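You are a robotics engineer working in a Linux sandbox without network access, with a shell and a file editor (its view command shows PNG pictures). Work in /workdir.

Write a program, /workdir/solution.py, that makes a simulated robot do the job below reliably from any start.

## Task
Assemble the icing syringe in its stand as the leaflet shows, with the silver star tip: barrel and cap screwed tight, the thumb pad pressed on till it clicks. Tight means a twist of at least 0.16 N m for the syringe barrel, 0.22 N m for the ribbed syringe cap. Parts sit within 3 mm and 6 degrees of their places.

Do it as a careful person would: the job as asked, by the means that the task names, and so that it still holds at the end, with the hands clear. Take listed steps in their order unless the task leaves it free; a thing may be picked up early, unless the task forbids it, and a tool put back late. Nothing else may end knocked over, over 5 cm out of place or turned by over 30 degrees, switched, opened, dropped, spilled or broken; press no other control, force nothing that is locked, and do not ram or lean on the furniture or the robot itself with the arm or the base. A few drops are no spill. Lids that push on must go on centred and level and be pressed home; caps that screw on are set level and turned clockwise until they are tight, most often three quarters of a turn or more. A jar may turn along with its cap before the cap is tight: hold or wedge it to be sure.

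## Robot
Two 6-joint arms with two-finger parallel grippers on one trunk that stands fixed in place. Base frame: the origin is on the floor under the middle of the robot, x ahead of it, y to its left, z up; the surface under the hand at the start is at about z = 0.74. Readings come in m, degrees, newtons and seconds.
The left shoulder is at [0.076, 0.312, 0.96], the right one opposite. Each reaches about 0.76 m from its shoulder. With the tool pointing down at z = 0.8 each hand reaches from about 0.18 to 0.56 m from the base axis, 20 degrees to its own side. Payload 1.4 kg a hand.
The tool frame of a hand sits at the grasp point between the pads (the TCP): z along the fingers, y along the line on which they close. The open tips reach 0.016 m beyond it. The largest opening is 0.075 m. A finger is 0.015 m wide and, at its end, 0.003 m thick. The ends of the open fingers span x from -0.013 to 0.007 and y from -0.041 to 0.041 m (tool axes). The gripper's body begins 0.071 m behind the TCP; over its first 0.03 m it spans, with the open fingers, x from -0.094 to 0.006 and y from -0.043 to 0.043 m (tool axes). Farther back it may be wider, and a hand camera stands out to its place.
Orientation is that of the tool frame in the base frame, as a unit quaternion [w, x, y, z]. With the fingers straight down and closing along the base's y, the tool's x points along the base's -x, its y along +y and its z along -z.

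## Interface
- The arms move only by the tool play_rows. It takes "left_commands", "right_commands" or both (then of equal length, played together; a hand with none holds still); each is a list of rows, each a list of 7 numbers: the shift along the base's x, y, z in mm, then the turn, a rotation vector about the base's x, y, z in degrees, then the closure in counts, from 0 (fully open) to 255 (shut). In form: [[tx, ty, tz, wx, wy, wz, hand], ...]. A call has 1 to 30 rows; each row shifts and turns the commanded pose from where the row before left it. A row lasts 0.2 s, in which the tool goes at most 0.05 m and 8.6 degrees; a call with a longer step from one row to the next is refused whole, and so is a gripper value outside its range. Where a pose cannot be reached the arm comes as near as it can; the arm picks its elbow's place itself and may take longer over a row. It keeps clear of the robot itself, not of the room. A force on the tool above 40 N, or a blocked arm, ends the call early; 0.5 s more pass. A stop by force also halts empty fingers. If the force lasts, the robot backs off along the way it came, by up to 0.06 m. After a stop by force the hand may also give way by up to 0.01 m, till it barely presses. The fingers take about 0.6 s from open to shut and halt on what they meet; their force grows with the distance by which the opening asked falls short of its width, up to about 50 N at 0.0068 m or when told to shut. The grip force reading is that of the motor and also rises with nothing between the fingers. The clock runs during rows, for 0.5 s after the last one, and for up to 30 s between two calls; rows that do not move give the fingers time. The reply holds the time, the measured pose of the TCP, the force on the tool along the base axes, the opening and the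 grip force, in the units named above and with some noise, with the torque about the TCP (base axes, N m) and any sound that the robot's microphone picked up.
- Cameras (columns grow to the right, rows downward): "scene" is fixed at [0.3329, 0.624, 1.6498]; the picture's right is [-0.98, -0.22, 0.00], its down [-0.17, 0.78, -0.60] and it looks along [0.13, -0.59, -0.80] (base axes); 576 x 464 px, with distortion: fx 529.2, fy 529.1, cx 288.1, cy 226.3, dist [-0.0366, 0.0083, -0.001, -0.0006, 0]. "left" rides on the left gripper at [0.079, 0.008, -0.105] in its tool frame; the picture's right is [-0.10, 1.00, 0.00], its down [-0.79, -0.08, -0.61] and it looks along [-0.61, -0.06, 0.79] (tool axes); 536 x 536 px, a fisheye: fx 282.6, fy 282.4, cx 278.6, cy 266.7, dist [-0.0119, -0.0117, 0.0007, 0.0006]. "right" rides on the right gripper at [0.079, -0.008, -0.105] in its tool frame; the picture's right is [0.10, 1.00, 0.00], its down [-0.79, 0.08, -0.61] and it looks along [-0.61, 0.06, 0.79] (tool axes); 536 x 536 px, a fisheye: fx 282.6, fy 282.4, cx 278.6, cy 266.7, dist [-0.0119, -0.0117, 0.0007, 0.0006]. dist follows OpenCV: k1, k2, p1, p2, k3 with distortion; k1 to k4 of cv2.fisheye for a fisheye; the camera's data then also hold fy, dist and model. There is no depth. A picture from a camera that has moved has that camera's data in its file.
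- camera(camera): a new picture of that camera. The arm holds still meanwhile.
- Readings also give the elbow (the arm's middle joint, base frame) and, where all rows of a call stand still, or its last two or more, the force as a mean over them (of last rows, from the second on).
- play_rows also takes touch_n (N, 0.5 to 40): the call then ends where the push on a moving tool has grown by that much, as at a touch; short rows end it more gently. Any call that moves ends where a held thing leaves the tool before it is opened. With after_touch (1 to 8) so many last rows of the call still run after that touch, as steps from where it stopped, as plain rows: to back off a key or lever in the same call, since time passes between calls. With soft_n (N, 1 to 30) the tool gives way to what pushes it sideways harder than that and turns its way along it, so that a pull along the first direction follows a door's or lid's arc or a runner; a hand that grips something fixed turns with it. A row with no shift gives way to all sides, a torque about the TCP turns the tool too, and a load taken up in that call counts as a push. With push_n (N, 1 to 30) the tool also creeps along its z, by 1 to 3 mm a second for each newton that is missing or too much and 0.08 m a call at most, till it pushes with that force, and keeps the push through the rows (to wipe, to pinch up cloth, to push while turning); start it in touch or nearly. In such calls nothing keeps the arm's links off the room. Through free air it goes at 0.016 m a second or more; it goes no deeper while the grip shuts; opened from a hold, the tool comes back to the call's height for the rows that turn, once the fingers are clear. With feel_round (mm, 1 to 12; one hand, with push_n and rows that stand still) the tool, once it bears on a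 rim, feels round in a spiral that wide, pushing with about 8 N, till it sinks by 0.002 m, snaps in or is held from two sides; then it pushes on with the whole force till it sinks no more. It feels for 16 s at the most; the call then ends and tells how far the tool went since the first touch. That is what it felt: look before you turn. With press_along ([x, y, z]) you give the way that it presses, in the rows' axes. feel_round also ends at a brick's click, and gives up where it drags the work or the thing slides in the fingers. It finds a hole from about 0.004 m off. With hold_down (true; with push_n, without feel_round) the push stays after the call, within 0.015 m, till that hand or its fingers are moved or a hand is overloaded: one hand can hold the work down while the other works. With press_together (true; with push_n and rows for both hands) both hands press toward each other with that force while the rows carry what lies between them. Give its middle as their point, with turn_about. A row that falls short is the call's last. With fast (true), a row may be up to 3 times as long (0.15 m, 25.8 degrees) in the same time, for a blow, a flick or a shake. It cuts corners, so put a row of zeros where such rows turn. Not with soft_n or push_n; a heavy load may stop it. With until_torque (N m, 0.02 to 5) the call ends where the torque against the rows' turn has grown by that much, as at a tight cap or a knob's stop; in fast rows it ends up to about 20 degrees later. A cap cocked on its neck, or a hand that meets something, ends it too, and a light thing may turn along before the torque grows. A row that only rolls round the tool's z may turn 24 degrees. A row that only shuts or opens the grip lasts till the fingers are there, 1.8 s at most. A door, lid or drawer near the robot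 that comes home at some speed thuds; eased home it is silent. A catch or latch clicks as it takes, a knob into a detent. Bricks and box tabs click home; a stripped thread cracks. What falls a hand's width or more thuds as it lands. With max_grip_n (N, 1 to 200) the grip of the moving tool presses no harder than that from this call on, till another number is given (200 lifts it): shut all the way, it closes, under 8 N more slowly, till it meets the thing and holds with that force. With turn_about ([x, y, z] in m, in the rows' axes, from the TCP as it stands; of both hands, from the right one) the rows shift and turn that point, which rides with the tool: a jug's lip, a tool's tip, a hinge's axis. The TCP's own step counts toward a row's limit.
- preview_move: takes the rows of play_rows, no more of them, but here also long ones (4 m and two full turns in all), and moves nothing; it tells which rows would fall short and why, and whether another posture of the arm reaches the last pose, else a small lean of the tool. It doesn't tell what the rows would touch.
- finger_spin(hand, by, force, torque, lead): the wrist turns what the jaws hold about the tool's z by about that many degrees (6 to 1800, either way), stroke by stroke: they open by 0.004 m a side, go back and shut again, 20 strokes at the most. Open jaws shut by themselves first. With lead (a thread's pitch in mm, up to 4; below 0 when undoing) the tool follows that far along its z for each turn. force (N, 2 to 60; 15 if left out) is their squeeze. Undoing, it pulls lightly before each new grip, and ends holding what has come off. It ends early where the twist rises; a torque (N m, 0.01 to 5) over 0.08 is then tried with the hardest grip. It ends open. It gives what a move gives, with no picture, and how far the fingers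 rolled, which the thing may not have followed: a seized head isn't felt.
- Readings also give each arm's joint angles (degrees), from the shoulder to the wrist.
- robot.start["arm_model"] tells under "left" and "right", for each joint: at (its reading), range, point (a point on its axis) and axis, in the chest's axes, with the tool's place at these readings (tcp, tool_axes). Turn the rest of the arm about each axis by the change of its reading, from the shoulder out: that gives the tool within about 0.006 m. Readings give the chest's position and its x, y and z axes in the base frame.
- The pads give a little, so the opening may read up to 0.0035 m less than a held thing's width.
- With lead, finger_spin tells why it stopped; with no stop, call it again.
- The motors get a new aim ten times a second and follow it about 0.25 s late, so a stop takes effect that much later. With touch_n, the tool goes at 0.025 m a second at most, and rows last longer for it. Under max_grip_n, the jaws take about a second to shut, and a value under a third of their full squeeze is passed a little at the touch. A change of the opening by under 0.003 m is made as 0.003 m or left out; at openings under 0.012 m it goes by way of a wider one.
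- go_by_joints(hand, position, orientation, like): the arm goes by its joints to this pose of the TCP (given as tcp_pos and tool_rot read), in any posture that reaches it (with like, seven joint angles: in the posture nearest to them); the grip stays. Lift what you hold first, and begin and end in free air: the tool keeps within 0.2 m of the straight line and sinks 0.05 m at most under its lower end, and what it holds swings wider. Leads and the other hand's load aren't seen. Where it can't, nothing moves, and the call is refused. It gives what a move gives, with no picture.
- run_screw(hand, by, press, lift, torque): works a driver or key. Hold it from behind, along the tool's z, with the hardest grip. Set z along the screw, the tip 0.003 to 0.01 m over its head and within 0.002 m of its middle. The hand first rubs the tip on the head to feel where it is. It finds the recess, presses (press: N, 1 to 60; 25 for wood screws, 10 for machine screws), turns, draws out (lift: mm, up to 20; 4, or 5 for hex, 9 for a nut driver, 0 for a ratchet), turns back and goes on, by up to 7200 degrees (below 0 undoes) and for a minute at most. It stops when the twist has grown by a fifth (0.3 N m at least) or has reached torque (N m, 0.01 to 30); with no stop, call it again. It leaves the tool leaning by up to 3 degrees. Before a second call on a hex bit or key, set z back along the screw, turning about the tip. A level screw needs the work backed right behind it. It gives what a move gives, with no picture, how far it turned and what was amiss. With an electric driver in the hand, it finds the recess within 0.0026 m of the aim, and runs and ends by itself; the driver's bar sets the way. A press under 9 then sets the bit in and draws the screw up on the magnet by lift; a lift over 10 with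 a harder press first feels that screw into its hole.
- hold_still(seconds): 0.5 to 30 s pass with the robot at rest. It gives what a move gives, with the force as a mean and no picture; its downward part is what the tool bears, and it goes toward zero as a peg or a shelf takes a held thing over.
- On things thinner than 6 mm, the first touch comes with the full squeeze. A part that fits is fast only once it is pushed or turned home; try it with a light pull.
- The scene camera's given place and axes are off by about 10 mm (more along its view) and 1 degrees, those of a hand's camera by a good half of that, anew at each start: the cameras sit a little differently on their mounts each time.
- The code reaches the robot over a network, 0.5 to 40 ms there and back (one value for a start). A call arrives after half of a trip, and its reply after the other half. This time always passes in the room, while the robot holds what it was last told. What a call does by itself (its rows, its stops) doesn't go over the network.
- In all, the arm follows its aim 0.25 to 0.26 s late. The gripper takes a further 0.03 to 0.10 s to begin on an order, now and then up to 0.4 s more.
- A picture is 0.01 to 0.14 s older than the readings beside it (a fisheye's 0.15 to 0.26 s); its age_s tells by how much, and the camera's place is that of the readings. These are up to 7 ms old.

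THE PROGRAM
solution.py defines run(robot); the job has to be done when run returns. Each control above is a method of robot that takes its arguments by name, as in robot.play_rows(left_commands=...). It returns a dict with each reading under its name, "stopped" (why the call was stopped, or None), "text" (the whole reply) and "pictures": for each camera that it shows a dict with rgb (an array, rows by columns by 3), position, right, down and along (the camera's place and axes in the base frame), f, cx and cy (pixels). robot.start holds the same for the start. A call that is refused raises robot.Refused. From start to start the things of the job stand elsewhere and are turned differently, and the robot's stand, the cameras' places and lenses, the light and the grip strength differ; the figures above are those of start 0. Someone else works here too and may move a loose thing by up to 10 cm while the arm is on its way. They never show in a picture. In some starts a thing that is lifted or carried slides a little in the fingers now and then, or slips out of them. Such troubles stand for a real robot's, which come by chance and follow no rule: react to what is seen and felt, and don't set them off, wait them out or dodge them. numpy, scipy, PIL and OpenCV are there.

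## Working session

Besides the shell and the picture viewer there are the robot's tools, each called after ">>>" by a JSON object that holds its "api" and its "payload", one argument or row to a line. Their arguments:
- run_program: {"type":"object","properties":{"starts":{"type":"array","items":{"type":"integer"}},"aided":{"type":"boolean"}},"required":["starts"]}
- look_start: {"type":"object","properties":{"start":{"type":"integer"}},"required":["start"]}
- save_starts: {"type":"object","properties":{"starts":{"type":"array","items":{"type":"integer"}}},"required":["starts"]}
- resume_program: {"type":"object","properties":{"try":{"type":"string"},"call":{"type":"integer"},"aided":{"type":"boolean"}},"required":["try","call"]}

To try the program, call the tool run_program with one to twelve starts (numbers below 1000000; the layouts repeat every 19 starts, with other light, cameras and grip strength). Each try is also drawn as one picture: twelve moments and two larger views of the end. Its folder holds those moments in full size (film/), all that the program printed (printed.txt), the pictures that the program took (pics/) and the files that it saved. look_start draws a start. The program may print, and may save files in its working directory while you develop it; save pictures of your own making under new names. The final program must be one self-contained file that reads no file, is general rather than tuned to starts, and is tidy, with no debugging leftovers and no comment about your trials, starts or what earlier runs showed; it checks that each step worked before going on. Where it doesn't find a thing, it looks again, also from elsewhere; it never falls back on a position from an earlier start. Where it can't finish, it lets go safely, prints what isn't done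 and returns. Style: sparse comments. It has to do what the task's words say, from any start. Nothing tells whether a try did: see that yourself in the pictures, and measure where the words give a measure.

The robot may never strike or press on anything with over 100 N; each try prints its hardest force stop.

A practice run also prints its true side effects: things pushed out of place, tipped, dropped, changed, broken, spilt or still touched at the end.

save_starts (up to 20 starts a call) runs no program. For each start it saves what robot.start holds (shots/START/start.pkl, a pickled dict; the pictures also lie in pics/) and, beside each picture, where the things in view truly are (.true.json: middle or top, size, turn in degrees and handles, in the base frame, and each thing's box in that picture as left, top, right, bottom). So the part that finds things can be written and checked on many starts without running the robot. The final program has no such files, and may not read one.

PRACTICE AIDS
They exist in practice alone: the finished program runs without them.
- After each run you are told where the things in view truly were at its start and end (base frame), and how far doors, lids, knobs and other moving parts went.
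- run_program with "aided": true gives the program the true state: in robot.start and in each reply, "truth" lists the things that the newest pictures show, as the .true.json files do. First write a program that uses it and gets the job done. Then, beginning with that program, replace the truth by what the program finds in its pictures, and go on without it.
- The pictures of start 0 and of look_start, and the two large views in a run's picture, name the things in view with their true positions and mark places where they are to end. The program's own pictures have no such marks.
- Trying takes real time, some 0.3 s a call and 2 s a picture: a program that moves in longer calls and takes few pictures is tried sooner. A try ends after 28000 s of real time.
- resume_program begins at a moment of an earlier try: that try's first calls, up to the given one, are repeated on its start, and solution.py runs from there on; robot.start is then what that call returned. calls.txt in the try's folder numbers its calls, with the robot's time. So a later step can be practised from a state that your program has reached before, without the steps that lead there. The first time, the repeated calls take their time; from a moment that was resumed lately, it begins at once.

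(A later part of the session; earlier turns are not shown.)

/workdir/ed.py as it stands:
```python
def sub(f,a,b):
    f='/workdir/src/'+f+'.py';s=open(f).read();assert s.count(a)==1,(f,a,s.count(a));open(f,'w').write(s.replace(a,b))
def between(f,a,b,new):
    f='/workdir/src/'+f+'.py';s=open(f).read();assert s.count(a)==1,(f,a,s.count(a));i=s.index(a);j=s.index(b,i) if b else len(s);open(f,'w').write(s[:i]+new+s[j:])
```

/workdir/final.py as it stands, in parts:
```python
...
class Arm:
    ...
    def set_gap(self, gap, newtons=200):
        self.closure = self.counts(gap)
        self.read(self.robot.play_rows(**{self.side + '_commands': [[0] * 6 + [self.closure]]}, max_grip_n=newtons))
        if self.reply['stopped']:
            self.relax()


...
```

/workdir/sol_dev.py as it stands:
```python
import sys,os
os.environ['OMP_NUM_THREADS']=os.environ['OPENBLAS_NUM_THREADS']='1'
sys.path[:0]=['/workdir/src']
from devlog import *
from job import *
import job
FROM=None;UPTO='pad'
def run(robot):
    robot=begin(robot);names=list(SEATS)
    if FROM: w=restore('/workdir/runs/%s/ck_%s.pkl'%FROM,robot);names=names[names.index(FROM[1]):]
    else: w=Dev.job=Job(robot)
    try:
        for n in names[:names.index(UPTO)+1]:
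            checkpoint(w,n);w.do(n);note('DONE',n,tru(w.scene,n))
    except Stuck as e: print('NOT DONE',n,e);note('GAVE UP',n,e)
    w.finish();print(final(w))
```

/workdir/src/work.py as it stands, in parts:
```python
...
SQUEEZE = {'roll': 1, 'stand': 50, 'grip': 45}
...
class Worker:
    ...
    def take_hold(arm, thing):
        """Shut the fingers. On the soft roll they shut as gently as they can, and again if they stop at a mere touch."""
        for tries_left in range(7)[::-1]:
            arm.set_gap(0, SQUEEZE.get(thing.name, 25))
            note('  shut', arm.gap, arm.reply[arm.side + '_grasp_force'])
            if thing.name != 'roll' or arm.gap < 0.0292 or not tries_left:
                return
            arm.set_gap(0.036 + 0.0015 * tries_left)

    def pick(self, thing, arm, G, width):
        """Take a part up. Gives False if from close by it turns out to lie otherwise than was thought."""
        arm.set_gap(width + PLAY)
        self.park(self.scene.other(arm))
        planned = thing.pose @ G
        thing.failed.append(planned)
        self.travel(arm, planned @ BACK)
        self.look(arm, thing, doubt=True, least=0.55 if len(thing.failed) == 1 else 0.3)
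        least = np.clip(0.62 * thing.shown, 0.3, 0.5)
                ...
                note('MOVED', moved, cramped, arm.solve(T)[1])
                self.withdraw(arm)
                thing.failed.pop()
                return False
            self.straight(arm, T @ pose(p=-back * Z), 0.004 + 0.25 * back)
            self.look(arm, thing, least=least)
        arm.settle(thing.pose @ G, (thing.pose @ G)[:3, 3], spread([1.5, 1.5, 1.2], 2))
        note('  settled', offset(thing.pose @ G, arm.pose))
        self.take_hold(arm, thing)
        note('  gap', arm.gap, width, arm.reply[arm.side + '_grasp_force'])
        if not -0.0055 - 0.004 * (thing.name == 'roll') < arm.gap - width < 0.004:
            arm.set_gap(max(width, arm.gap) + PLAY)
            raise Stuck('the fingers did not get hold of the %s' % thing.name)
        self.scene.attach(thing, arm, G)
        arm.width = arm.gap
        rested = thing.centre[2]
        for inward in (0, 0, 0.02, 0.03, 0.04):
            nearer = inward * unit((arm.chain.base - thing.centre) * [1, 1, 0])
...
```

```bash
cd /workdir && cat src/job.py && cat src/arm.py
```

```text
from work import *

# Heights of a part's foot in the stand: once in place, where it first meets its mate, where it is clear of
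# everything, and where the hand may let go of it. Then the share of its edges that shows once it is in place,
# and how far the fingers may lean from its axis.
Seat = namedtuple('Seat', 'seat meet clear releases shows steepest', defaults=[0.4, 180])
SEATS = {'nose': Seat(0.056, 0.064, 0.081, [0.0565]),
         'tip': Seat(0.0418, 0.084, 0.1, [0.045, 0.05, 0.056, 0.062, 0.068], 0.55),
         'barrel': Seat(0.076, 0.086, 0.11, [0.085], 0.25, 1),
         'roll': Seat(0.095, 0.186, 0.202, [0.137, 0.142, 0.147, 0.153, 0.16]),
         'plunger': Seat(0.157, 0.187, 0.202, [0.161, 0.167, 0.173], 0.33),
         'grip': Seat(0.1683, 0.188, 0.253, [0.171, 0.175, 0.179]),
         'cap': Seat(0.1775, 0.218, 0.253, [0.1865], 0.4, 1),
         'pad': Seat(0.2345, 0.241, 0.255, [0.235], 0.4, 60)}
SCREWED, PITCH, CAP_TOP = ('barrel', 'cap'), 0.003, 0.1945
ATTEMPTS = 6
STOP = False
FINGERTIPS = np.array([0.004, 0, 0.015])


class Job(Worker):
    """The steps of the leaflet."""

    def __init__(self, robot):
        super().__init__(robot)
        self.stand, self.site, self.turn, self.fitter = self.scene['stand'], None, np.eye(3), self.scene.arms[1]

    def level(self, z, aside=(0, 0)):
        return self.stand.pose @ pose(self.turn, [*aside, z])

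    def height(self, thing):
        return (inv(self.stand.pose) @ thing.pose)[2, 3]

    def tilt(self, thing):
        return angle(thing.pose[:3, 2], self.stand.pose[:3, 2])

    def off_axis(self, thing):
        return norm(apply(inv(self.stand.pose), thing.centre)[:2])

    def goal(self, name):
        if name == 'stand':
            x = max(0.28, self.scene['board'].pose[0, 3] - 0.25)
            wish = x, np.sqrt(max(0.34 ** 2 - (x - 0.06) ** 2, 0.03)) - 0.3
            return Goal(pose(p=free_spots(self.scene, self.stand, [wish]))[None], 0.03)
        seat, turns = SEATS[name], spin(Z, rad([0, 60, 120] if name == 'grip' else [0]))
        marks = [(*p, min(seat.meet, CAP_TOP) - below) for p in polygon(0.022, 12) for below in (0.005, 0.025, 0.05)]
        goal = Goal(self.stand.pose @ pose(turns, np.reshape(seat.releases, (-1, 1, 1)) * Z),
                    seat.clear - seat.releases[0], seat.steepest, apply(self.stand.pose, marks))
        if name == 'pad':
            left = self.scene.arms[0]
            T = self.stand.pose @ self.stem_grasp(left)
            goal.sides, goal.other_hand = ('right',), (apply(T, hand_skin(0.012)), link_points(left, left.solve(T)[0]))
        return goal

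    def place_stand(self):
        """Stand it level within reach: the finished syringe is too tall to be worked on farther out."""
        for _ in range(4):
            if (self.site is not None and self.stand.parent is self.scene['board']
                    and angle(self.stand.pose[:3, 2], Z) < 3 and norm(self.stand.pose[:3, 3] - self.site) < 0.025):
                return
            arm, T = self.bring(self.require(self.stand), self.goal('stand'))
            self.site = T[:3, 3]
            self.set_down(arm, T)
        raise Stuck('the stand does not stay where it is put')

    def fetch(self, name, regrip):
        """Bring a part over the stand. Gives the arm and the height at which to let go."""
        thing, seat = self.scene[name], SEATS[name]
        arm, T = self.bring(self.require(thing), self.goal(name), regrip)
        T = inv(self.stand.pose) @ T
        self.turn, release = T[:3, :3], T[2, 3]
        if T[2, 2] < 0:
            flip = pose(DOWN, thing.height * Z)
            thing.put(thing.pose @ flip, spread(0.7, 1), arm)
            self.turn, release = (T @ flip)[:3, :3], (T @ flip)[2, 3]
        if name == 'pad':
            self.hover(arm, 0.38, 0.33, 0.85, 10)
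            self.steady_plunger(self.scene.other(arm))
        if self.off_axis(thing) > 0.012 or self.height(thing) > seat.clear:
            T = self.tool_for(arm, self.level(seat.clear))
            self.travel(arm, T if arm.solve(T)[1] > 4 else max(T, tipped(arm, T, 8), key=lambda T: arm.solve(T)[1]))
            self.look(arm, thing, self.stand)
        return arm, release

    def line_up(self, arm, T, height):
        """Hold the part just above pose T, so that the shoulder alone lands it there."""
        tool = self.tool_for(arm, T)
        q = arm.solve(tool)[0]
        q[1] += height / arm.motion_at(T[:3, 3], q)[2, 1]
        above = arm.links(q)[2]
        if abs(offset(arm.pose, above)[:3]).max() > 0.003:
            self.straight(arm, above, 0.004)
        allow = spread(np.array([150, 150, 400]) * height, [1.3, 1.3, 0.7])
        arm.settle(above, (above @ inv(tool) @ T)[:3, 3], allow, slant=True)

    def enter(self, arm, z, aside):
        """Line the held part up and land it where it meets its mate, at height z."""
        thing = arm.held
        for height in (0.01, 0.004):
            self.line_up(arm, self.level(z, aside), height)
            if height > 0.005:
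                self.look(arm, thing, self.stand)
        q, point = arm.q.copy(), thing.pose[:3, 3]
        note('  above', offset(self.level(z), thing.pose), tru(self.scene, thing.name))
        q[1] += (self.level(z - 0.003)[2, 3] - point[2]) / arm.motion_at(point)[2, 1]
        arm.go(arm.commands(q, np.eye(6)[1], np.r_[-1.5 * Z, 0, 0, 0], apply(inv(arm.pose), point)))
        note('  landed', offset(self.level(z), thing.pose), tru(self.scene, thing.name))

    def lower(self, arm, poses, newtons=0):
        path = arm.solve(self.tool_for(arm, poses))[0]
        if not arm.follow(path, np.r_[-newtons * Z, 0, 0, 0], (inv(arm.pose) @ arm.held.pose)[:3, 3], rest=False):
            raise Stuck('the %s hand was stopped over the stand' % arm.side)

    def descend(self, arm, z):
        """Lower the held part in short steps, twisting it to and fro where it catches. Tells whether it got to height z."""
        thing, aim = arm.held, self.height(arm.held)
        while aim > z:
            aim = max(aim - 0.005, z)
            self.lower(arm, np.array([self.level(aim + 0.0025), self.level(aim)]))
            note('  lowered', aim, offset(self.level(aim), thing.pose), arm.reply[arm.side + '_force'][2], tru(self.scene, thing.name))
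            if self.height(thing) > aim + (0.0018 if thing.name == 'grip' else 0.0025):
                if thing.name in SCREWED and aim < z + 0.004:
                    return True
                if thing.name == 'barrel':
                    return False
                self.look(arm, thing)
                if self.tilt(thing) > 7:
                    return False
                swing = 7 if arm.pose[2, 2] < -0.7 else 2.5
                twists = pose(spin(Z, rad(swing) * np.array([1, 2, 3, 2, 1, 0, -1, -2, -3, -2, -1, 0])))
                self.lower(arm, self.level(self.height(thing) - 0.002) @ twists, 1.5)
                self.look(arm, thing)
                note('  wriggled', offset(self.level(aim), thing.pose), tru(self.scene, thing.name))
                if self.height(thing) > aim + 0.0025 or self.tilt(thing) > 10:
                    return False
        return True

    def put_in(self, arm, release):
        thing, seat = arm.held, SEATS[arm.held.name]
        for aside in [(0, 0), (0, 0), *polygon(0.0012, 3), *polygon(0.002, 4, 1)]:
            self.enter(arm, seat.meet, aside)
            if self.descend(arm, release):
                arm.relax()
                self.look(arm, thing)
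                if self.height(thing) < release + 0.0045 and self.tilt(thing) < 10:
                    return
            note('RETRY', thing.name, offset(self.level(release), thing.pose))
            thing.loosen(spread(1, 2))
            self.straight(arm, shifted(arm.pose, max(seat.meet + 0.012 - self.height(thing), 0.008) * Z), 0.004)
            self.look(arm, thing, self.stand)
            if self.tilt(thing) > 12:
                break
        raise Stuck('the %s does not go in' % thing.name)

    def leave(self, arm, thing, z):
        """Let go of a part that is now in the stand."""
        self.let_go(arm)
        thing.put(self.level(z), spread(0.7, 1.5), self.stand)

    def shows(self, arm, thing):
        """Whether a picture shows the part in the stand, at whatever height."""
        seat, view = SEATS[thing.name], self.look(arm, self.stand)
        if thing.name not in view.sightings:
            return False
        guesses = [self.level(z) for z in (seat.seat, seat.releases[0], seat.meet)]
        self.scene.reconsider(arm, view, thing, guesses, spread(3, 6), 5)
        sighting, uv = view.sightings[thing.name], view.project(apply(thing.pose, thing.shape.skin[:600]))
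        green = np.average(sample(view.cue('green'), uv), weights=sample(view.free, uv) + 1e-6)
        note('CHECK', thing.name, sighting.score, sighting.count, green, offset(self.level(seat.seat), thing.pose), tru(self.scene, thing.name))
        return sighting.count > 25 and sighting.score > seat.shows and (thing.name != 'roll' or green > 0.08)

    def shows_from_elsewhere(self, thing):
        top = apply(self.level(SEATS[thing.name].seat), thing.height * Z)
        return any(self.shows(arm, thing) for arm in self.onlookers(top))

    def seek_in_stand(self, thing):
        """A part that is nowhere on the table may have dropped into its place."""
        thing.put(self.level(SEATS[thing.name].seat), spread(0.7, 1.5), self.stand)
        if thing.name in SCREWED or not self.shows_from_elsewhere(thing):
            thing.forget()

    def check(self, arm, thing):
        """See that a part sits in its place."""
        seat = SEATS[thing.name].seat
        if not self.shows(arm, thing) and not self.shows_from_elsewhere(thing):
            thing.forget()
            raise Stuck('the %s is not in the stand' % thing.name)
        if thing.name in SCREWED:
            thing.put(self.level(seat), spread(0.3, 0.5), self.stand)
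        elif abs(self.height(thing) - seat) > 0.004 or self.tilt(thing) > 7:
            thing.put(thing.pose, spread(2, 3), self.scene['board'])
            raise Stuck('the %s does not sit in its place' % thing.name)

    def turn_to(self, arm, roll, z, newtons=0):
        """Turn the hand about the stand's axis until its last joint is at the given angle. Gives the twist felt and the turn."""
        stand, by = self.stand.pose, roll - arm.q[5]
        for _ in range(3):
            t = np.linspace(0, 1, int(abs(by) / rad(6)) + 2)[1:]
            path = arm.solve(stand @ pose(spin(Z, by * t), np.outer(t, (z - self.hold[2, 3]) * Z)) @ self.hold)[0]
            by += roll - path[-1, 5]
        self.hold = inv(stand) @ arm.links(path[-1])[2]
        if not arm.follow(path, np.r_[-newtons * Z, 0, 0, 0], rest=not newtons):
            raise Stuck('the %s hand was stopped while turning' % arm.side)
        return arm.reply[arm.side + '_wrist_torque'][2], by

    def stroke(self, arm, seat):
        """Turn clockwise as far as the wrist goes, following the thread down. Tells whether the part got tight."""
        felt, turned, slips = [0], [0], False
        while arm.q[5] > rad(-100):
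            step = rad(30 if self.turns < 2.85 and felt[-1] < 0.06 else np.clip(25 * (0.42 - felt[-1]), 4, 9))
            twist, by = self.turn_to(arm, max(arm.q[5] - step, rad(-108)), self.top - self.sunk(seat), 2.5)
            self.turns, self.twists = self.turns - by / 2 / np.pi, self.twists + [twist]
            felt.append(twist - min(np.median(self.twists), 0.15))
            turned.append(turned[-1] - deg(by))
            note('  turned', self.turns, twist, offset(self.stand.pose @ self.hold, arm.pose), tru(self.scene, 'barrel' if seat.seat < 0.1 else 'cap'))
            earlier = np.interp(turned[-1] - 30, turned, felt)
            slips = earlier > 0.12 and felt[-1] < earlier + 0.03
            if felt[-1] > 0.34 or slips or norm(offset(self.stand.pose @ self.hold, arm.pose)[:2]) > 0.005:
                break
        return max(felt) > (0.28 if slips else 0.34)

    def sunk(self, seat):
        return min(PITCH * self.turns, seat.releases[0] - seat.seat)

    def start_thread(self, arm):
        """Give the held part a first turn, and see that this has drawn it onto the axis."""
        thing, seat, roll = arm.held, SEATS[arm.held.name], arm.q[5]
        self.hold = inv(self.stand.pose) @ self.tool_for(arm, self.level(seat.releases[0]))
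        self.top, self.turns, self.twists = self.hold[2, 3], 0, []
        self.stroke(arm, seat)
        arm.relax()
        self.look(arm, thing)
        note('THREAD', offset(self.level(seat.releases[0]), thing.pose), tru(self.scene, thing.name))
        if self.off_axis(thing) > 0.004 or self.height(thing) > seat.releases[0] + 0.003:
            self.turn_to(arm, roll, self.top + 0.001)
            raise Stuck('the %s does not take the thread' % thing.name)

    def screw(self, thing):
        """Turn a part on, stroke by stroke, until the twist shows that it is tight."""
        arm, seat, tight = self.fitter, SEATS[thing.name], False
        while not tight:
            if self.turns > 5.5:
                raise Stuck('the %s does not get tight' % thing.name)
            self.hold = pose(align(self.hold[:3, 2], -Z) @ self.hold[:3, :3], self.hold[2, 3] * Z)
            if norm(offset(arm.pose, self.stand.pose @ self.hold)[:3]) > 0.015:
                arm.set_gap(arm.width + PLAY)
                self.travel(arm, self.stand.pose @ self.hold @ BACK)
                self.look(arm, self.stand)
                self.straight(arm, self.stand.pose @ self.hold, 0.005)
            self.turn_to(arm, rad(108), self.hold[2, 3])
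            self.look(arm, self.stand, thing)
            note('  regrip', offset(self.stand.pose @ self.hold, arm.pose), tru(self.scene, thing.name))
            arm.set_gap(0, 20 if self.turns < 2 else 45)
            if abs(arm.gap - 2 * thing.shape.box[1, 0]) > 0.007:
                raise Stuck('the fingers did not get hold of the %s' % thing.name)
            tight = self.stroke(arm, seat)
            self.leave(arm, thing, seat.seat if tight else seat.releases[0] - self.sunk(seat))
        if self.turns < 2.4:
            raise Stuck('the %s jams on its thread' % thing.name)
        note('TIGHT', thing.name, self.turns, self.twists[-1], np.median(self.twists))

    def stem_grasp(self, arm):
        """The tool's pose, in the stand's frame, for gripping the stem from the side with the fingers on the cap."""
        heading, lean = grid(np.arange(0, 360, 5), [72, 78, 84]).T
        R = leaning(heading, lean)
        G = pose(R, np.outer(CAP_TOP - R[:, 2] @ [0.007, 0, 0.0155], Z) - 0.005 * R[:, :, 2] * [1, 1, 0])
        room = Room(self.scene, arm, [self.scene[name] for name in ('plunger', 'cap', 'pad')], False)
        T, gap = self.stand.pose @ G, 0.012 + PLAY
        cost, (i,) = cheapest(room, T, gap, effort(room, T, gap, 0.01) + (84 - lean) / 50)
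        if cost >= NEVER:
            raise Stuck('the stem of the plunger is out of reach')
< truncated lines 272-278 >
...LAY)
        self.travel(arm, at(0.045, 0.005))
        for back in (0.02, 0):
            sightings = self.look(arm).sightings
            if not any(sightings[name].score > 0.35 for name in ('barrel', 'grip', 'cap') if name in sightings):
                raise Stuck('the syringe is not where it was')
            self.straight(arm, at(back, 0.005), 0.005)
        self.look(arm)
        arm.settle(at(0, 0.003), at(0, 0.003)[:3, 3], spread([1.5, 1.5, 2], 2))
        arm.follow(arm.line(at(0, -0.002), 0.003)[0], np.r_[-0.5 * Z, 0, 0, 0], rest=False)
        note('  on cap', offset(at(0, 0), arm.pose), arm.reply[arm.side + '_force'], tru(self.scene, 'plunger'))
        arm.set_gap(0, 50)
        note('  stem', arm.gap, offset(at(0, 0), arm.pose), tru(self.scene, 'plunger'))
        if not 0.007 < arm.gap < 0.015:
            raise Stuck('the fingers did not get hold of the stem')

    def press(self, arm, pad):
        """Press the pad on with the shut fingertips, harder and harder until it clicks."""
        arm.set_gap(0, 10)
        R = outward(arm, pad.centre, 10)
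        at = lambda up: pose(R, apply(pad.pose, pad.height * Z) + up * Z - R @ FINGERTIPS)
        self.travel(arm, at(0.02))
        self.look(arm, pad)
        self.straight(arm, at(0.004))
        arm.settle(at(0.004), apply(at(0.004), FINGERTIPS), spread([1.5, 1.5, 2], 3))
        for newtons in (0, 5, 10, 15, 19, 23, 27, 30):
            done = arm.follow(arm.line(at(-0.001))[0], np.r_[-newtons * Z, 0, 0, 0], FINGERTIPS, rest=False)
            note('  press', newtons, offset(at(0), arm.pose), arm.reply[arm.side + '_force'], tru(self.scene, 'pad', 'plunger'))
            if arm.clicked or not done:
                break
        self.straight(arm, at(0.025))
        if not arm.clicked:
            raise Stuck('the pad did not click')

    def fit(self, name, regrip):
        """Do one step of the leaflet, or what is left of it."""
        thing = self.scene[name]
        if thing.parent is not self.stand:
            arm, release = self.fetch(name, regrip)
            arm.clicked = False
            self.put_in(arm, release)
            if name in SCREWED:
                self.start_thread(arm)
            self.leave(arm, thing, release - self.sunk(SEATS[name]) if name in SCREWED else SEATS[name].seat)
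            self.fitter = arm
        if name in SCREWED:
            self.screw(thing)
        if norm(self.fitter.pose[:2, 3] - self.stand.pose[:2, 3]) < 0.03:
            self.withdraw(self.fitter)
        self.check(self.fitter, thing)
        if name == 'pad':
            left, right = self.scene.arms
            if not right.clicked:
                if not left.gripping:
                    self.park(right)
                    self.steady_plunger(left)
                self.press(right, thing)
            self.let_go(left)
            self.withdraw(left)
            if not self.shows(left, thing) and not self.shows_from_elsewhere(thing):
                raise Stuck('the finished syringe is not in sight')

    def clear_hands(self):
        """Get the hands away from the work, keeping hold of any loose part."""
        for arm in self.scene.arms[::-1]:
            arm.relax()
            if arm.held and arm.gap < arm.width - 0.004:
                arm.held.forget()
                arm.held = None
            with suppress(Stuck):
                if arm.held:
                    thing = arm.held
                    inside = thing.name in SEATS and self.off_axis(thing) < 0.03
                    rise = SEATS[thing.name].clear + 0.004 - self.height(thing) if inside else 0.03
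                    self.lift(arm, max(rise, 0.005))
                else:
                    self.let_go(arm)
                    self.withdraw(arm)

    def do(self, name):
        """Try a step until it is done, looking at everything afresh after each mishap."""
        for attempt in range(ATTEMPTS):
            try:
                if not self.surveys or attempt and self.stand.parent not in self.scene.arms:
                    self.survey()
                self.place_stand()
                if not self.scene[name].known:
                    self.seek_in_stand(self.scene[name])
                return self.fit(name, attempt % 3 == 2)
            except Stuck as trouble:
                note('STUCK', trouble)
                if STOP: raise
                self.clear_hands()
                if attempt == ATTEMPTS - 1:
                    raise

    def finish(self):
        for arm in self.scene.arms:
            with suppress(Stuck):
                if arm.held:
                    self.set_down(arm, anywhere(self.scene, arm))
            with suppress(Stuck):
                self.park(arm)


def run(robot):
    job, to_do = Job(robot), list(SEATS)
    try:
        while to_do:
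            job.do(to_do[0])
            to_do.pop(0)
    except Stuck as trouble:
        print('Not done: %s (%s).' % (', '.join(to_do), trouble))
    job.finish()
from belief import *
from chain import *

NONE = np.zeros(6)
STAND_WEIGHT = 14


class Arm:
    """One arm. Poses are true ones in the room's frame; joint angles are those that the motors read."""
    STIFFNESS = np.array([80, 80, 80, 12, 10, 10])
    GRAIN = rad([0.08, 0.3, 0.22, 0.3, 0.3, 0.3])
    STICK = rad([0, 0.1, 0.05, 0.22, 0.2, 0.25])
    DRIFT = rad([0.15, 0.05, 0.05, 0.5, 0.5, 0.35])
    LEAD = rad(11)
    PIVOT = pose(p=[0.5, 0, 0.8])

    def __init__(self, robot, side, belief):
        self.robot, self.side, self.belief = robot, side, belief
        self.sign = 1 if side == 'left' else -1
        self.chain = Chain(robot.start['arm_model'][side], side)
        self.offsets = belief.claim(rad([0.5, 0.15, 0.15, 3, 1.5, 3]))
        self.drift = belief.claim(self.DRIFT)
        self.sag = belief.claim(NONE)
        self.footing = belief.claim(spread([10, 4, 3], 0.5))
        self.mount, self.cast = MOUNTS[side], np.zeros(3, np.float32)
        self.closure, self.held, self.width, self.clicked = 0, None, 0.0, False
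        self.limits = self.chain.range + rad([[0.5, 0.5, 20, 0.5, 0.5, 0.5], [-0.5] * 6])
        self.read(robot.start)
        self.aim, self.seen_at = self.chain.forward(self.q), self.q

    def read(self, reply):
        self.reply = reply
        q = self.chain.angles(reply[self.side + '_joint angles'])
        J = self.chain.jacobian(q)[:3]
        miss = reply[self.side + '_tcp_pos'] - self.chain.forward(q)[:3, 3]
        self.q = q + J.T @ np.linalg.solve(J @ J.T + 0.01 * np.eye(3), miss)
        self.gap = reply[self.side + '_finger_gap']
        self.clicked |= any(sound in reply.get('text', '') for sound in ('snap', 'click'))

    def errors(self):
        x = self.belief.x
        return nudged(self.PIVOT, x[self.footing]) @ inv(self.PIVOT), x[self.offsets] + x[self.drift] + x[self.sag]

    def links(self, q):
        W, error = self.errors()
        points, axes, T = self.chain.links(q + error)
        return apply(W, points), axes @ W[:3, :3].T, W @ T

    def solve(self, T):
        W, error = self.errors()
        return self.chain.inverse(inv(W) @ T, error)

    @property
    def pose(self):
        return self.links(self.q)[2]

    def jacobian(self):
        points, axes, _ = self.links(self.q)
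        J = np.zeros((6, len(self.belief.x)))
        J[:, self.offsets] = J[:, self.drift] = J[:, self.sag] = np.c_[np.cross(points, axes), axes].T
        J[:, self.footing] = twists(np.eye(3), self.PIVOT[:3, 3])
        return J

    def motion_at(self, point, q=None):
        """How a point that rides with the hand shifts, and the hand turns, with each joint."""
        points, axes, _ = self.links(self.q if q is None else q)
        return np.c_[np.cross(axes, point - points), axes].T

    def picture(self):
        view = View(self.robot.camera(camera=self.side)['pictures'][self.side])
        way = norm(self.q - self.seen_at)
        keep = np.full(6, np.exp(-way ** 2 - 0.2 * way))
        keep[0] *= 0.5 if abs(self.q - self.seen_at)[0] > rad(0.1) else 0.97
        self.belief.fade(self.drift, keep, self.DRIFT * np.sqrt(1.01 - keep ** 2))
        self.belief.fade(self.sag, 0, self.DRIFT * 3 * self.heavy)
        self.seen_at = self.q
        return view

    @property
    def gripping(self):
        return self.closure == 255 and self.gap > 0.003

    @property
    def heavy(self):
        return bool(self.held) and self.held.name == 'stand'

    def commands(self, q, way, push=NONE, point=(0, 0, 0)):
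        """Motor aims that lead each joint by its friction, bear the load and push with a wrench at a point of the tool."""
        points, axes, T = self.links(q)
        torques = self.torques(points, axes, apply(T, np.array([point])), np.asarray(push))
        if self.heavy:
            load = apply(T @ inv(self.pose), self.held.centre[None])
            torques += self.torques(points, axes, load, np.r_[STAND_WEIGHT * Z, 0, 0, 0])
        width, middle = self.chain.friction(q, torques)
        return np.clip(q + middle + way * width + torques / self.STIFFNESS, *self.limits)

    @staticmethod
    def torques(points, axes, point, wrench):
        return np.sum(axes * (np.cross(point - points, wrench[..., None, :3]) + wrench[..., None, 3:]), -1)

    def go(self, command):
        """Give the motors one aim, in absolute terms. Close to the other hand only rows are accepted."""
        aim = self.chain.forward(command)
        quaternion = Rotation.from_matrix(aim[:3, :3]).as_quat()[[3, 0, 1, 2]]
        try:
            self.read(self.robot.go_by_joints(hand=self.side, position=aim[:3, 3].tolist(), orientation=quaternion.tolist()))
        except self.robot.Refused:
            note('REFUSED')
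            return self.play(command[None])
        self.aim = self.chain.forward(self.q) if self.reply['stopped'] else aim
        return not self.reply['stopped']

    def relax(self):
        self.go(self.commands(self.q, 0))

    def play(self, commands):
        """Play motor aims, one a row. Tells whether they all ran."""
        rows, aims = [], [self.aim]
        for T in self.chain.forward(commands):
            d = offset(aims[-1], T)
            n = int(max(norm(d[:3]) / 0.045, deg(norm(d[3:])) / 8)) + 1
            rows += [[*map(float, d[:3] * 1000 / n), *map(float, deg(d[3:]) / n), self.closure]] * n
            aims += [nudged(aims[-1], d * (i + 1) / n) for i in range(n)]
        for i in range(0, len(rows), 30):
            try:
                self.read(self.robot.play_rows(**{self.side + '_commands': rows[i:i + 30]}))
            except self.robot.Refused:
                self.aim = aims[i]
                return False
            if self.reply['stopped'] or 'out of reach' in self.reply['text']:
                self.aim = self.chain.forward(self.q)
                return False
        self.aim = aims[-1]
        return True

    def haul(self, commands):
        """Give motor aims one by one, never leading the shoulder by more than counts as a blocked arm."""
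        twice = np.repeat(commands, 2, 0)
        commands = (twice[1:] + twice[:-1]) / 2
        while len(commands):
            least = self.q[1] - self.LEAD
            n = max(np.cumprod(commands[:4, 1] > least).sum(), 1)
            command, commands = commands[n - 1], commands[n:]
            command[1] = max(command[1], least)
            if not self.go(command):
                return False
        return True

    def follow(self, path, push=NONE, point=(0, 0, 0), rest=True):
        """Go through joint angles, pushing all the while, and then let the joints rest."""
        ways, anchor, way = [], self.q, np.zeros(6)
        for q, ahead in zip(path, [*path[1:], path[-1]]):
            moves = abs(ahead - anchor) > self.GRAIN / 2
            way, anchor = np.where(moves, np.sign(ahead - anchor), way), np.where(moves, q, anchor)
            ways.append(way)
        commands = self.commands(path, np.array(ways), push, point)
        if self.heavy:
            done = self.haul(commands)
        else:
            done = self.play(np.array([*commands, commands[-1], *[commands[-1], self.commands(path[-1], 0)] * rest]))
        record(self, path, commands, ways, push, rest, done)
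        if not done:
            self.relax()
        note('      follow', self.side[0], len(path), 'miss', np.round(deg(self.q - path[-1]), 2).tolist(), 'way', way.astype(int).tolist(), 'F', self.reply[self.side + '_force'], 'bend', int(deg(self.q[2]) + 76))
        return done

    def line(self, goal, step=0.008, start=None):
        """Joint angles along a straight line to a pose, and their least slack."""
        start = self.pose if start is None else start
        d = offset(start, goal)
        n = int(max(norm(d[:3]) / step, norm(d[3:]) / step * 0.15)) + 1
        path, slack = self.solve(np.array([nudged(start, d * (i + 1) / n) for i in range(n)]))
        return path, slack.min()

    def sweep(self, goal, start=None):
        """Joint angles along an eased straight line of the joints."""
        start = self.q if start is None else start
        n = int(np.max(deg(abs(goal - start)) / [3, 3, 3, 5, 5, 7])) + 2
        t = np.arange(1, n + 1) / n
        return start + np.outer(0.6 * t + 0.4 * (0.5 - 0.5 * np.cos(np.pi * t)), goal - start)

    def settle(self, goal, point, allow, slant=False):
        """Bring a point of the hand within the allowed error, moving only such joints as help.
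        With slant, what counts is where the point would land if the shoulder alone lowered it."""
        choices = (np.arange(1, 64)[:, None] >> np.arange(6)) & 1
        allow = allow * (1 + 2 * ramp(deg(self.q[2]), -20, -45))
        for _ in range(6):
            here = apply(self.pose @ inv(goal), point)
            J, W = self.motion_at(here), np.eye(6)
            if slant:
                W[:2, 2] = -J[:2, 1] / J[2, 1]
            miss = W @ np.r_[point - here, offset(self.pose, goal)[3:]] / allow
            note('      settle', miss * allow)
            if abs(miss).max() < 1 or norm((miss * allow)[:3]) > 0.012:
                return
            J = W @ J / allow[:, None] * choices[:, None]
            Jt = np.swapaxes(J, 1, 2)
            steps = np.linalg.solve(Jt @ J + np.eye(6) / rad(3) ** 2, (Jt @ miss)[..., None])[..., 0]
            steps = np.sign(steps) * np.maximum(abs(steps), self.GRAIN) * choices
            cost = np.sum(((J @ steps[..., None])[..., 0] - miss) ** 2, 1) + np.sum((J * self.GRAIN * 0.6) ** 2, (1, 2))
            step = steps[np.argmin(cost)]
            self.go(self.commands(self.q + step + np.sign(step) * self.STICK, np.sign(step)))
            self.relax()

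    def counts(self, gap):
        return int(np.clip(round((OPEN - gap) / OPEN * 255), 0, 255))

    def set_gap(self, gap, newtons=200):
        self.closure = self.counts(gap)
        self.read(self.robot.play_rows(**{self.side + '_commands': [[0] * 6 + [self.closure]]}, max_grip_n=newtons))
        if self.reply['stopped']:
            self.relax()
```

```bash
cd /workdir && python - <<'E'
from ed import *
between('work',"    @staticmethod\n    def take_hold","    def pick(self, thing","")
sub('work',"        self.take_hold(arm, thing)\n","        arm.set_gap(0, SQUEEZE.get(thing.name, 25))\n")
E
diff src_v6/work.py src/work.py | head -80
```

```text
7c7
< SQUEEZE = {'roll': 4, 'stand': 50, 'grip': 45}
---
> SQUEEZE = {'roll': 1, 'stand': 50, 'grip': 45}
25c25
<                 thing.loosen(spread(np.array([0.6, 0.6, 0.1]), 0.7) if rolls else spread(0.05, 0.05))
---
>                 thing.loosen(spread([0.6, 0.6, 0.1], 0.7) if rolls else spread(0.05, 0.05))
35c35
<                     scene.reconsider(arm, view, thing, rivals(thing, thing.pose)[1:3], scene.freedom(thing))
---
>                     scene.reconsider(arm, view, thing, thing.pose @ RINGS, scene.freedom(thing))
38c38,39
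<                     scene.reconsider(arm, view, thing, rivals(thing, thing.pose)[1:], spread(3, 5))
---
>                     others = mirages(thing, view.pose[:3, 3]) if thing.size < 0.03 and doubt else []
>                     scene.reconsider(arm, view, thing, rivals(thing, thing.pose)[1:] + others, spread(3, 5))
80a82,92
>     def onlookers(self, point):
>         """Bring one hand after the other to where it sees a point from close by."""
>         for arm in sorted(self.scene.arms, key=lambda arm: norm(point - arm.chain.base)):
>             R = np.array([outward(arm, point, lean) for lean in (25, 40, 10)])
>             for T in pose(R, point - R @ [0, 0, 0.06]):
>                 with suppress(Stuck):
>                     self.park(self.scene.other(arm))
>                     self.travel(arm, T, 0.01)
>                     yield arm
>                     break
> 
100a113
>         thing.failed.append(planned)
102c115
<         self.look(arm, thing, doubt=True)
---
>         self.look(arm, thing, doubt=True, least=0.55 if len(thing.failed) == 1 else 0.3)
105,107c118,123
<             moved = offset(planned, thing.pose @ G)
<             if norm(moved[:3]) > 0.012 or norm(moved[3:]) > rad(12):
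<                 note('MOVED', moved)
---
>             if thing.name not in FOLD:
>                 G = max(pose(spin(Z, rad(np.arange(-20, 21)))) @ G, key=lambda G: np.sum((thing.pose @ G * planned)[:3, :3]))
>             T = thing.pose @ G
>             moved, cramped = offset(planned, T), crowding(Room(self.scene, arm, [thing]), T[None], width + PLAY, -0.003)
>             if norm(moved[:3]) > 0.012 or norm(moved[3:]) > rad(12) or cramped >= NEVER or arm.solve(T)[1] < 1:
>                 note('MOVED', moved, cramped, arm.solve(T)[1])
108a125
>                 thing.failed.pop()
110c127
<             self.straight(arm, thing.pose @ G @ pose(p=-back * Z), 0.004 + 0.25 * back)
---
>             self.straight(arm, T @ pose(p=-back * Z), 0.004 + 0.25 * back)
112c129
<         arm.settle(thing.pose @ G, (thing.pose @ G)[:3, 3], spread(np.array([1.5, 1.5, 1.2]), 2))
---
>         arm.settle(thing.pose @ G, (thing.pose @ G)[:3, 3], spread([1.5, 1.5, 1.2], 2))
127a145
>                 thing.failed.clear()
168c186,191
<                 arm, G, width = plan.pick()
---
>                 try:
>                     arm, G, width = plan.pick()
>                 except Stuck:
>                     for arm in self.onlookers(thing.centre):
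>                         self.look(arm, thing, doubt=True)
>                     arm, G, width = plan.pick()
```

```bash
cd /workdir && cp sol_dev.py solution.py && python build.py | tail -5
```

```text
unused top []
unused methods []
unused attrs set()
dev words []
long lines []
```

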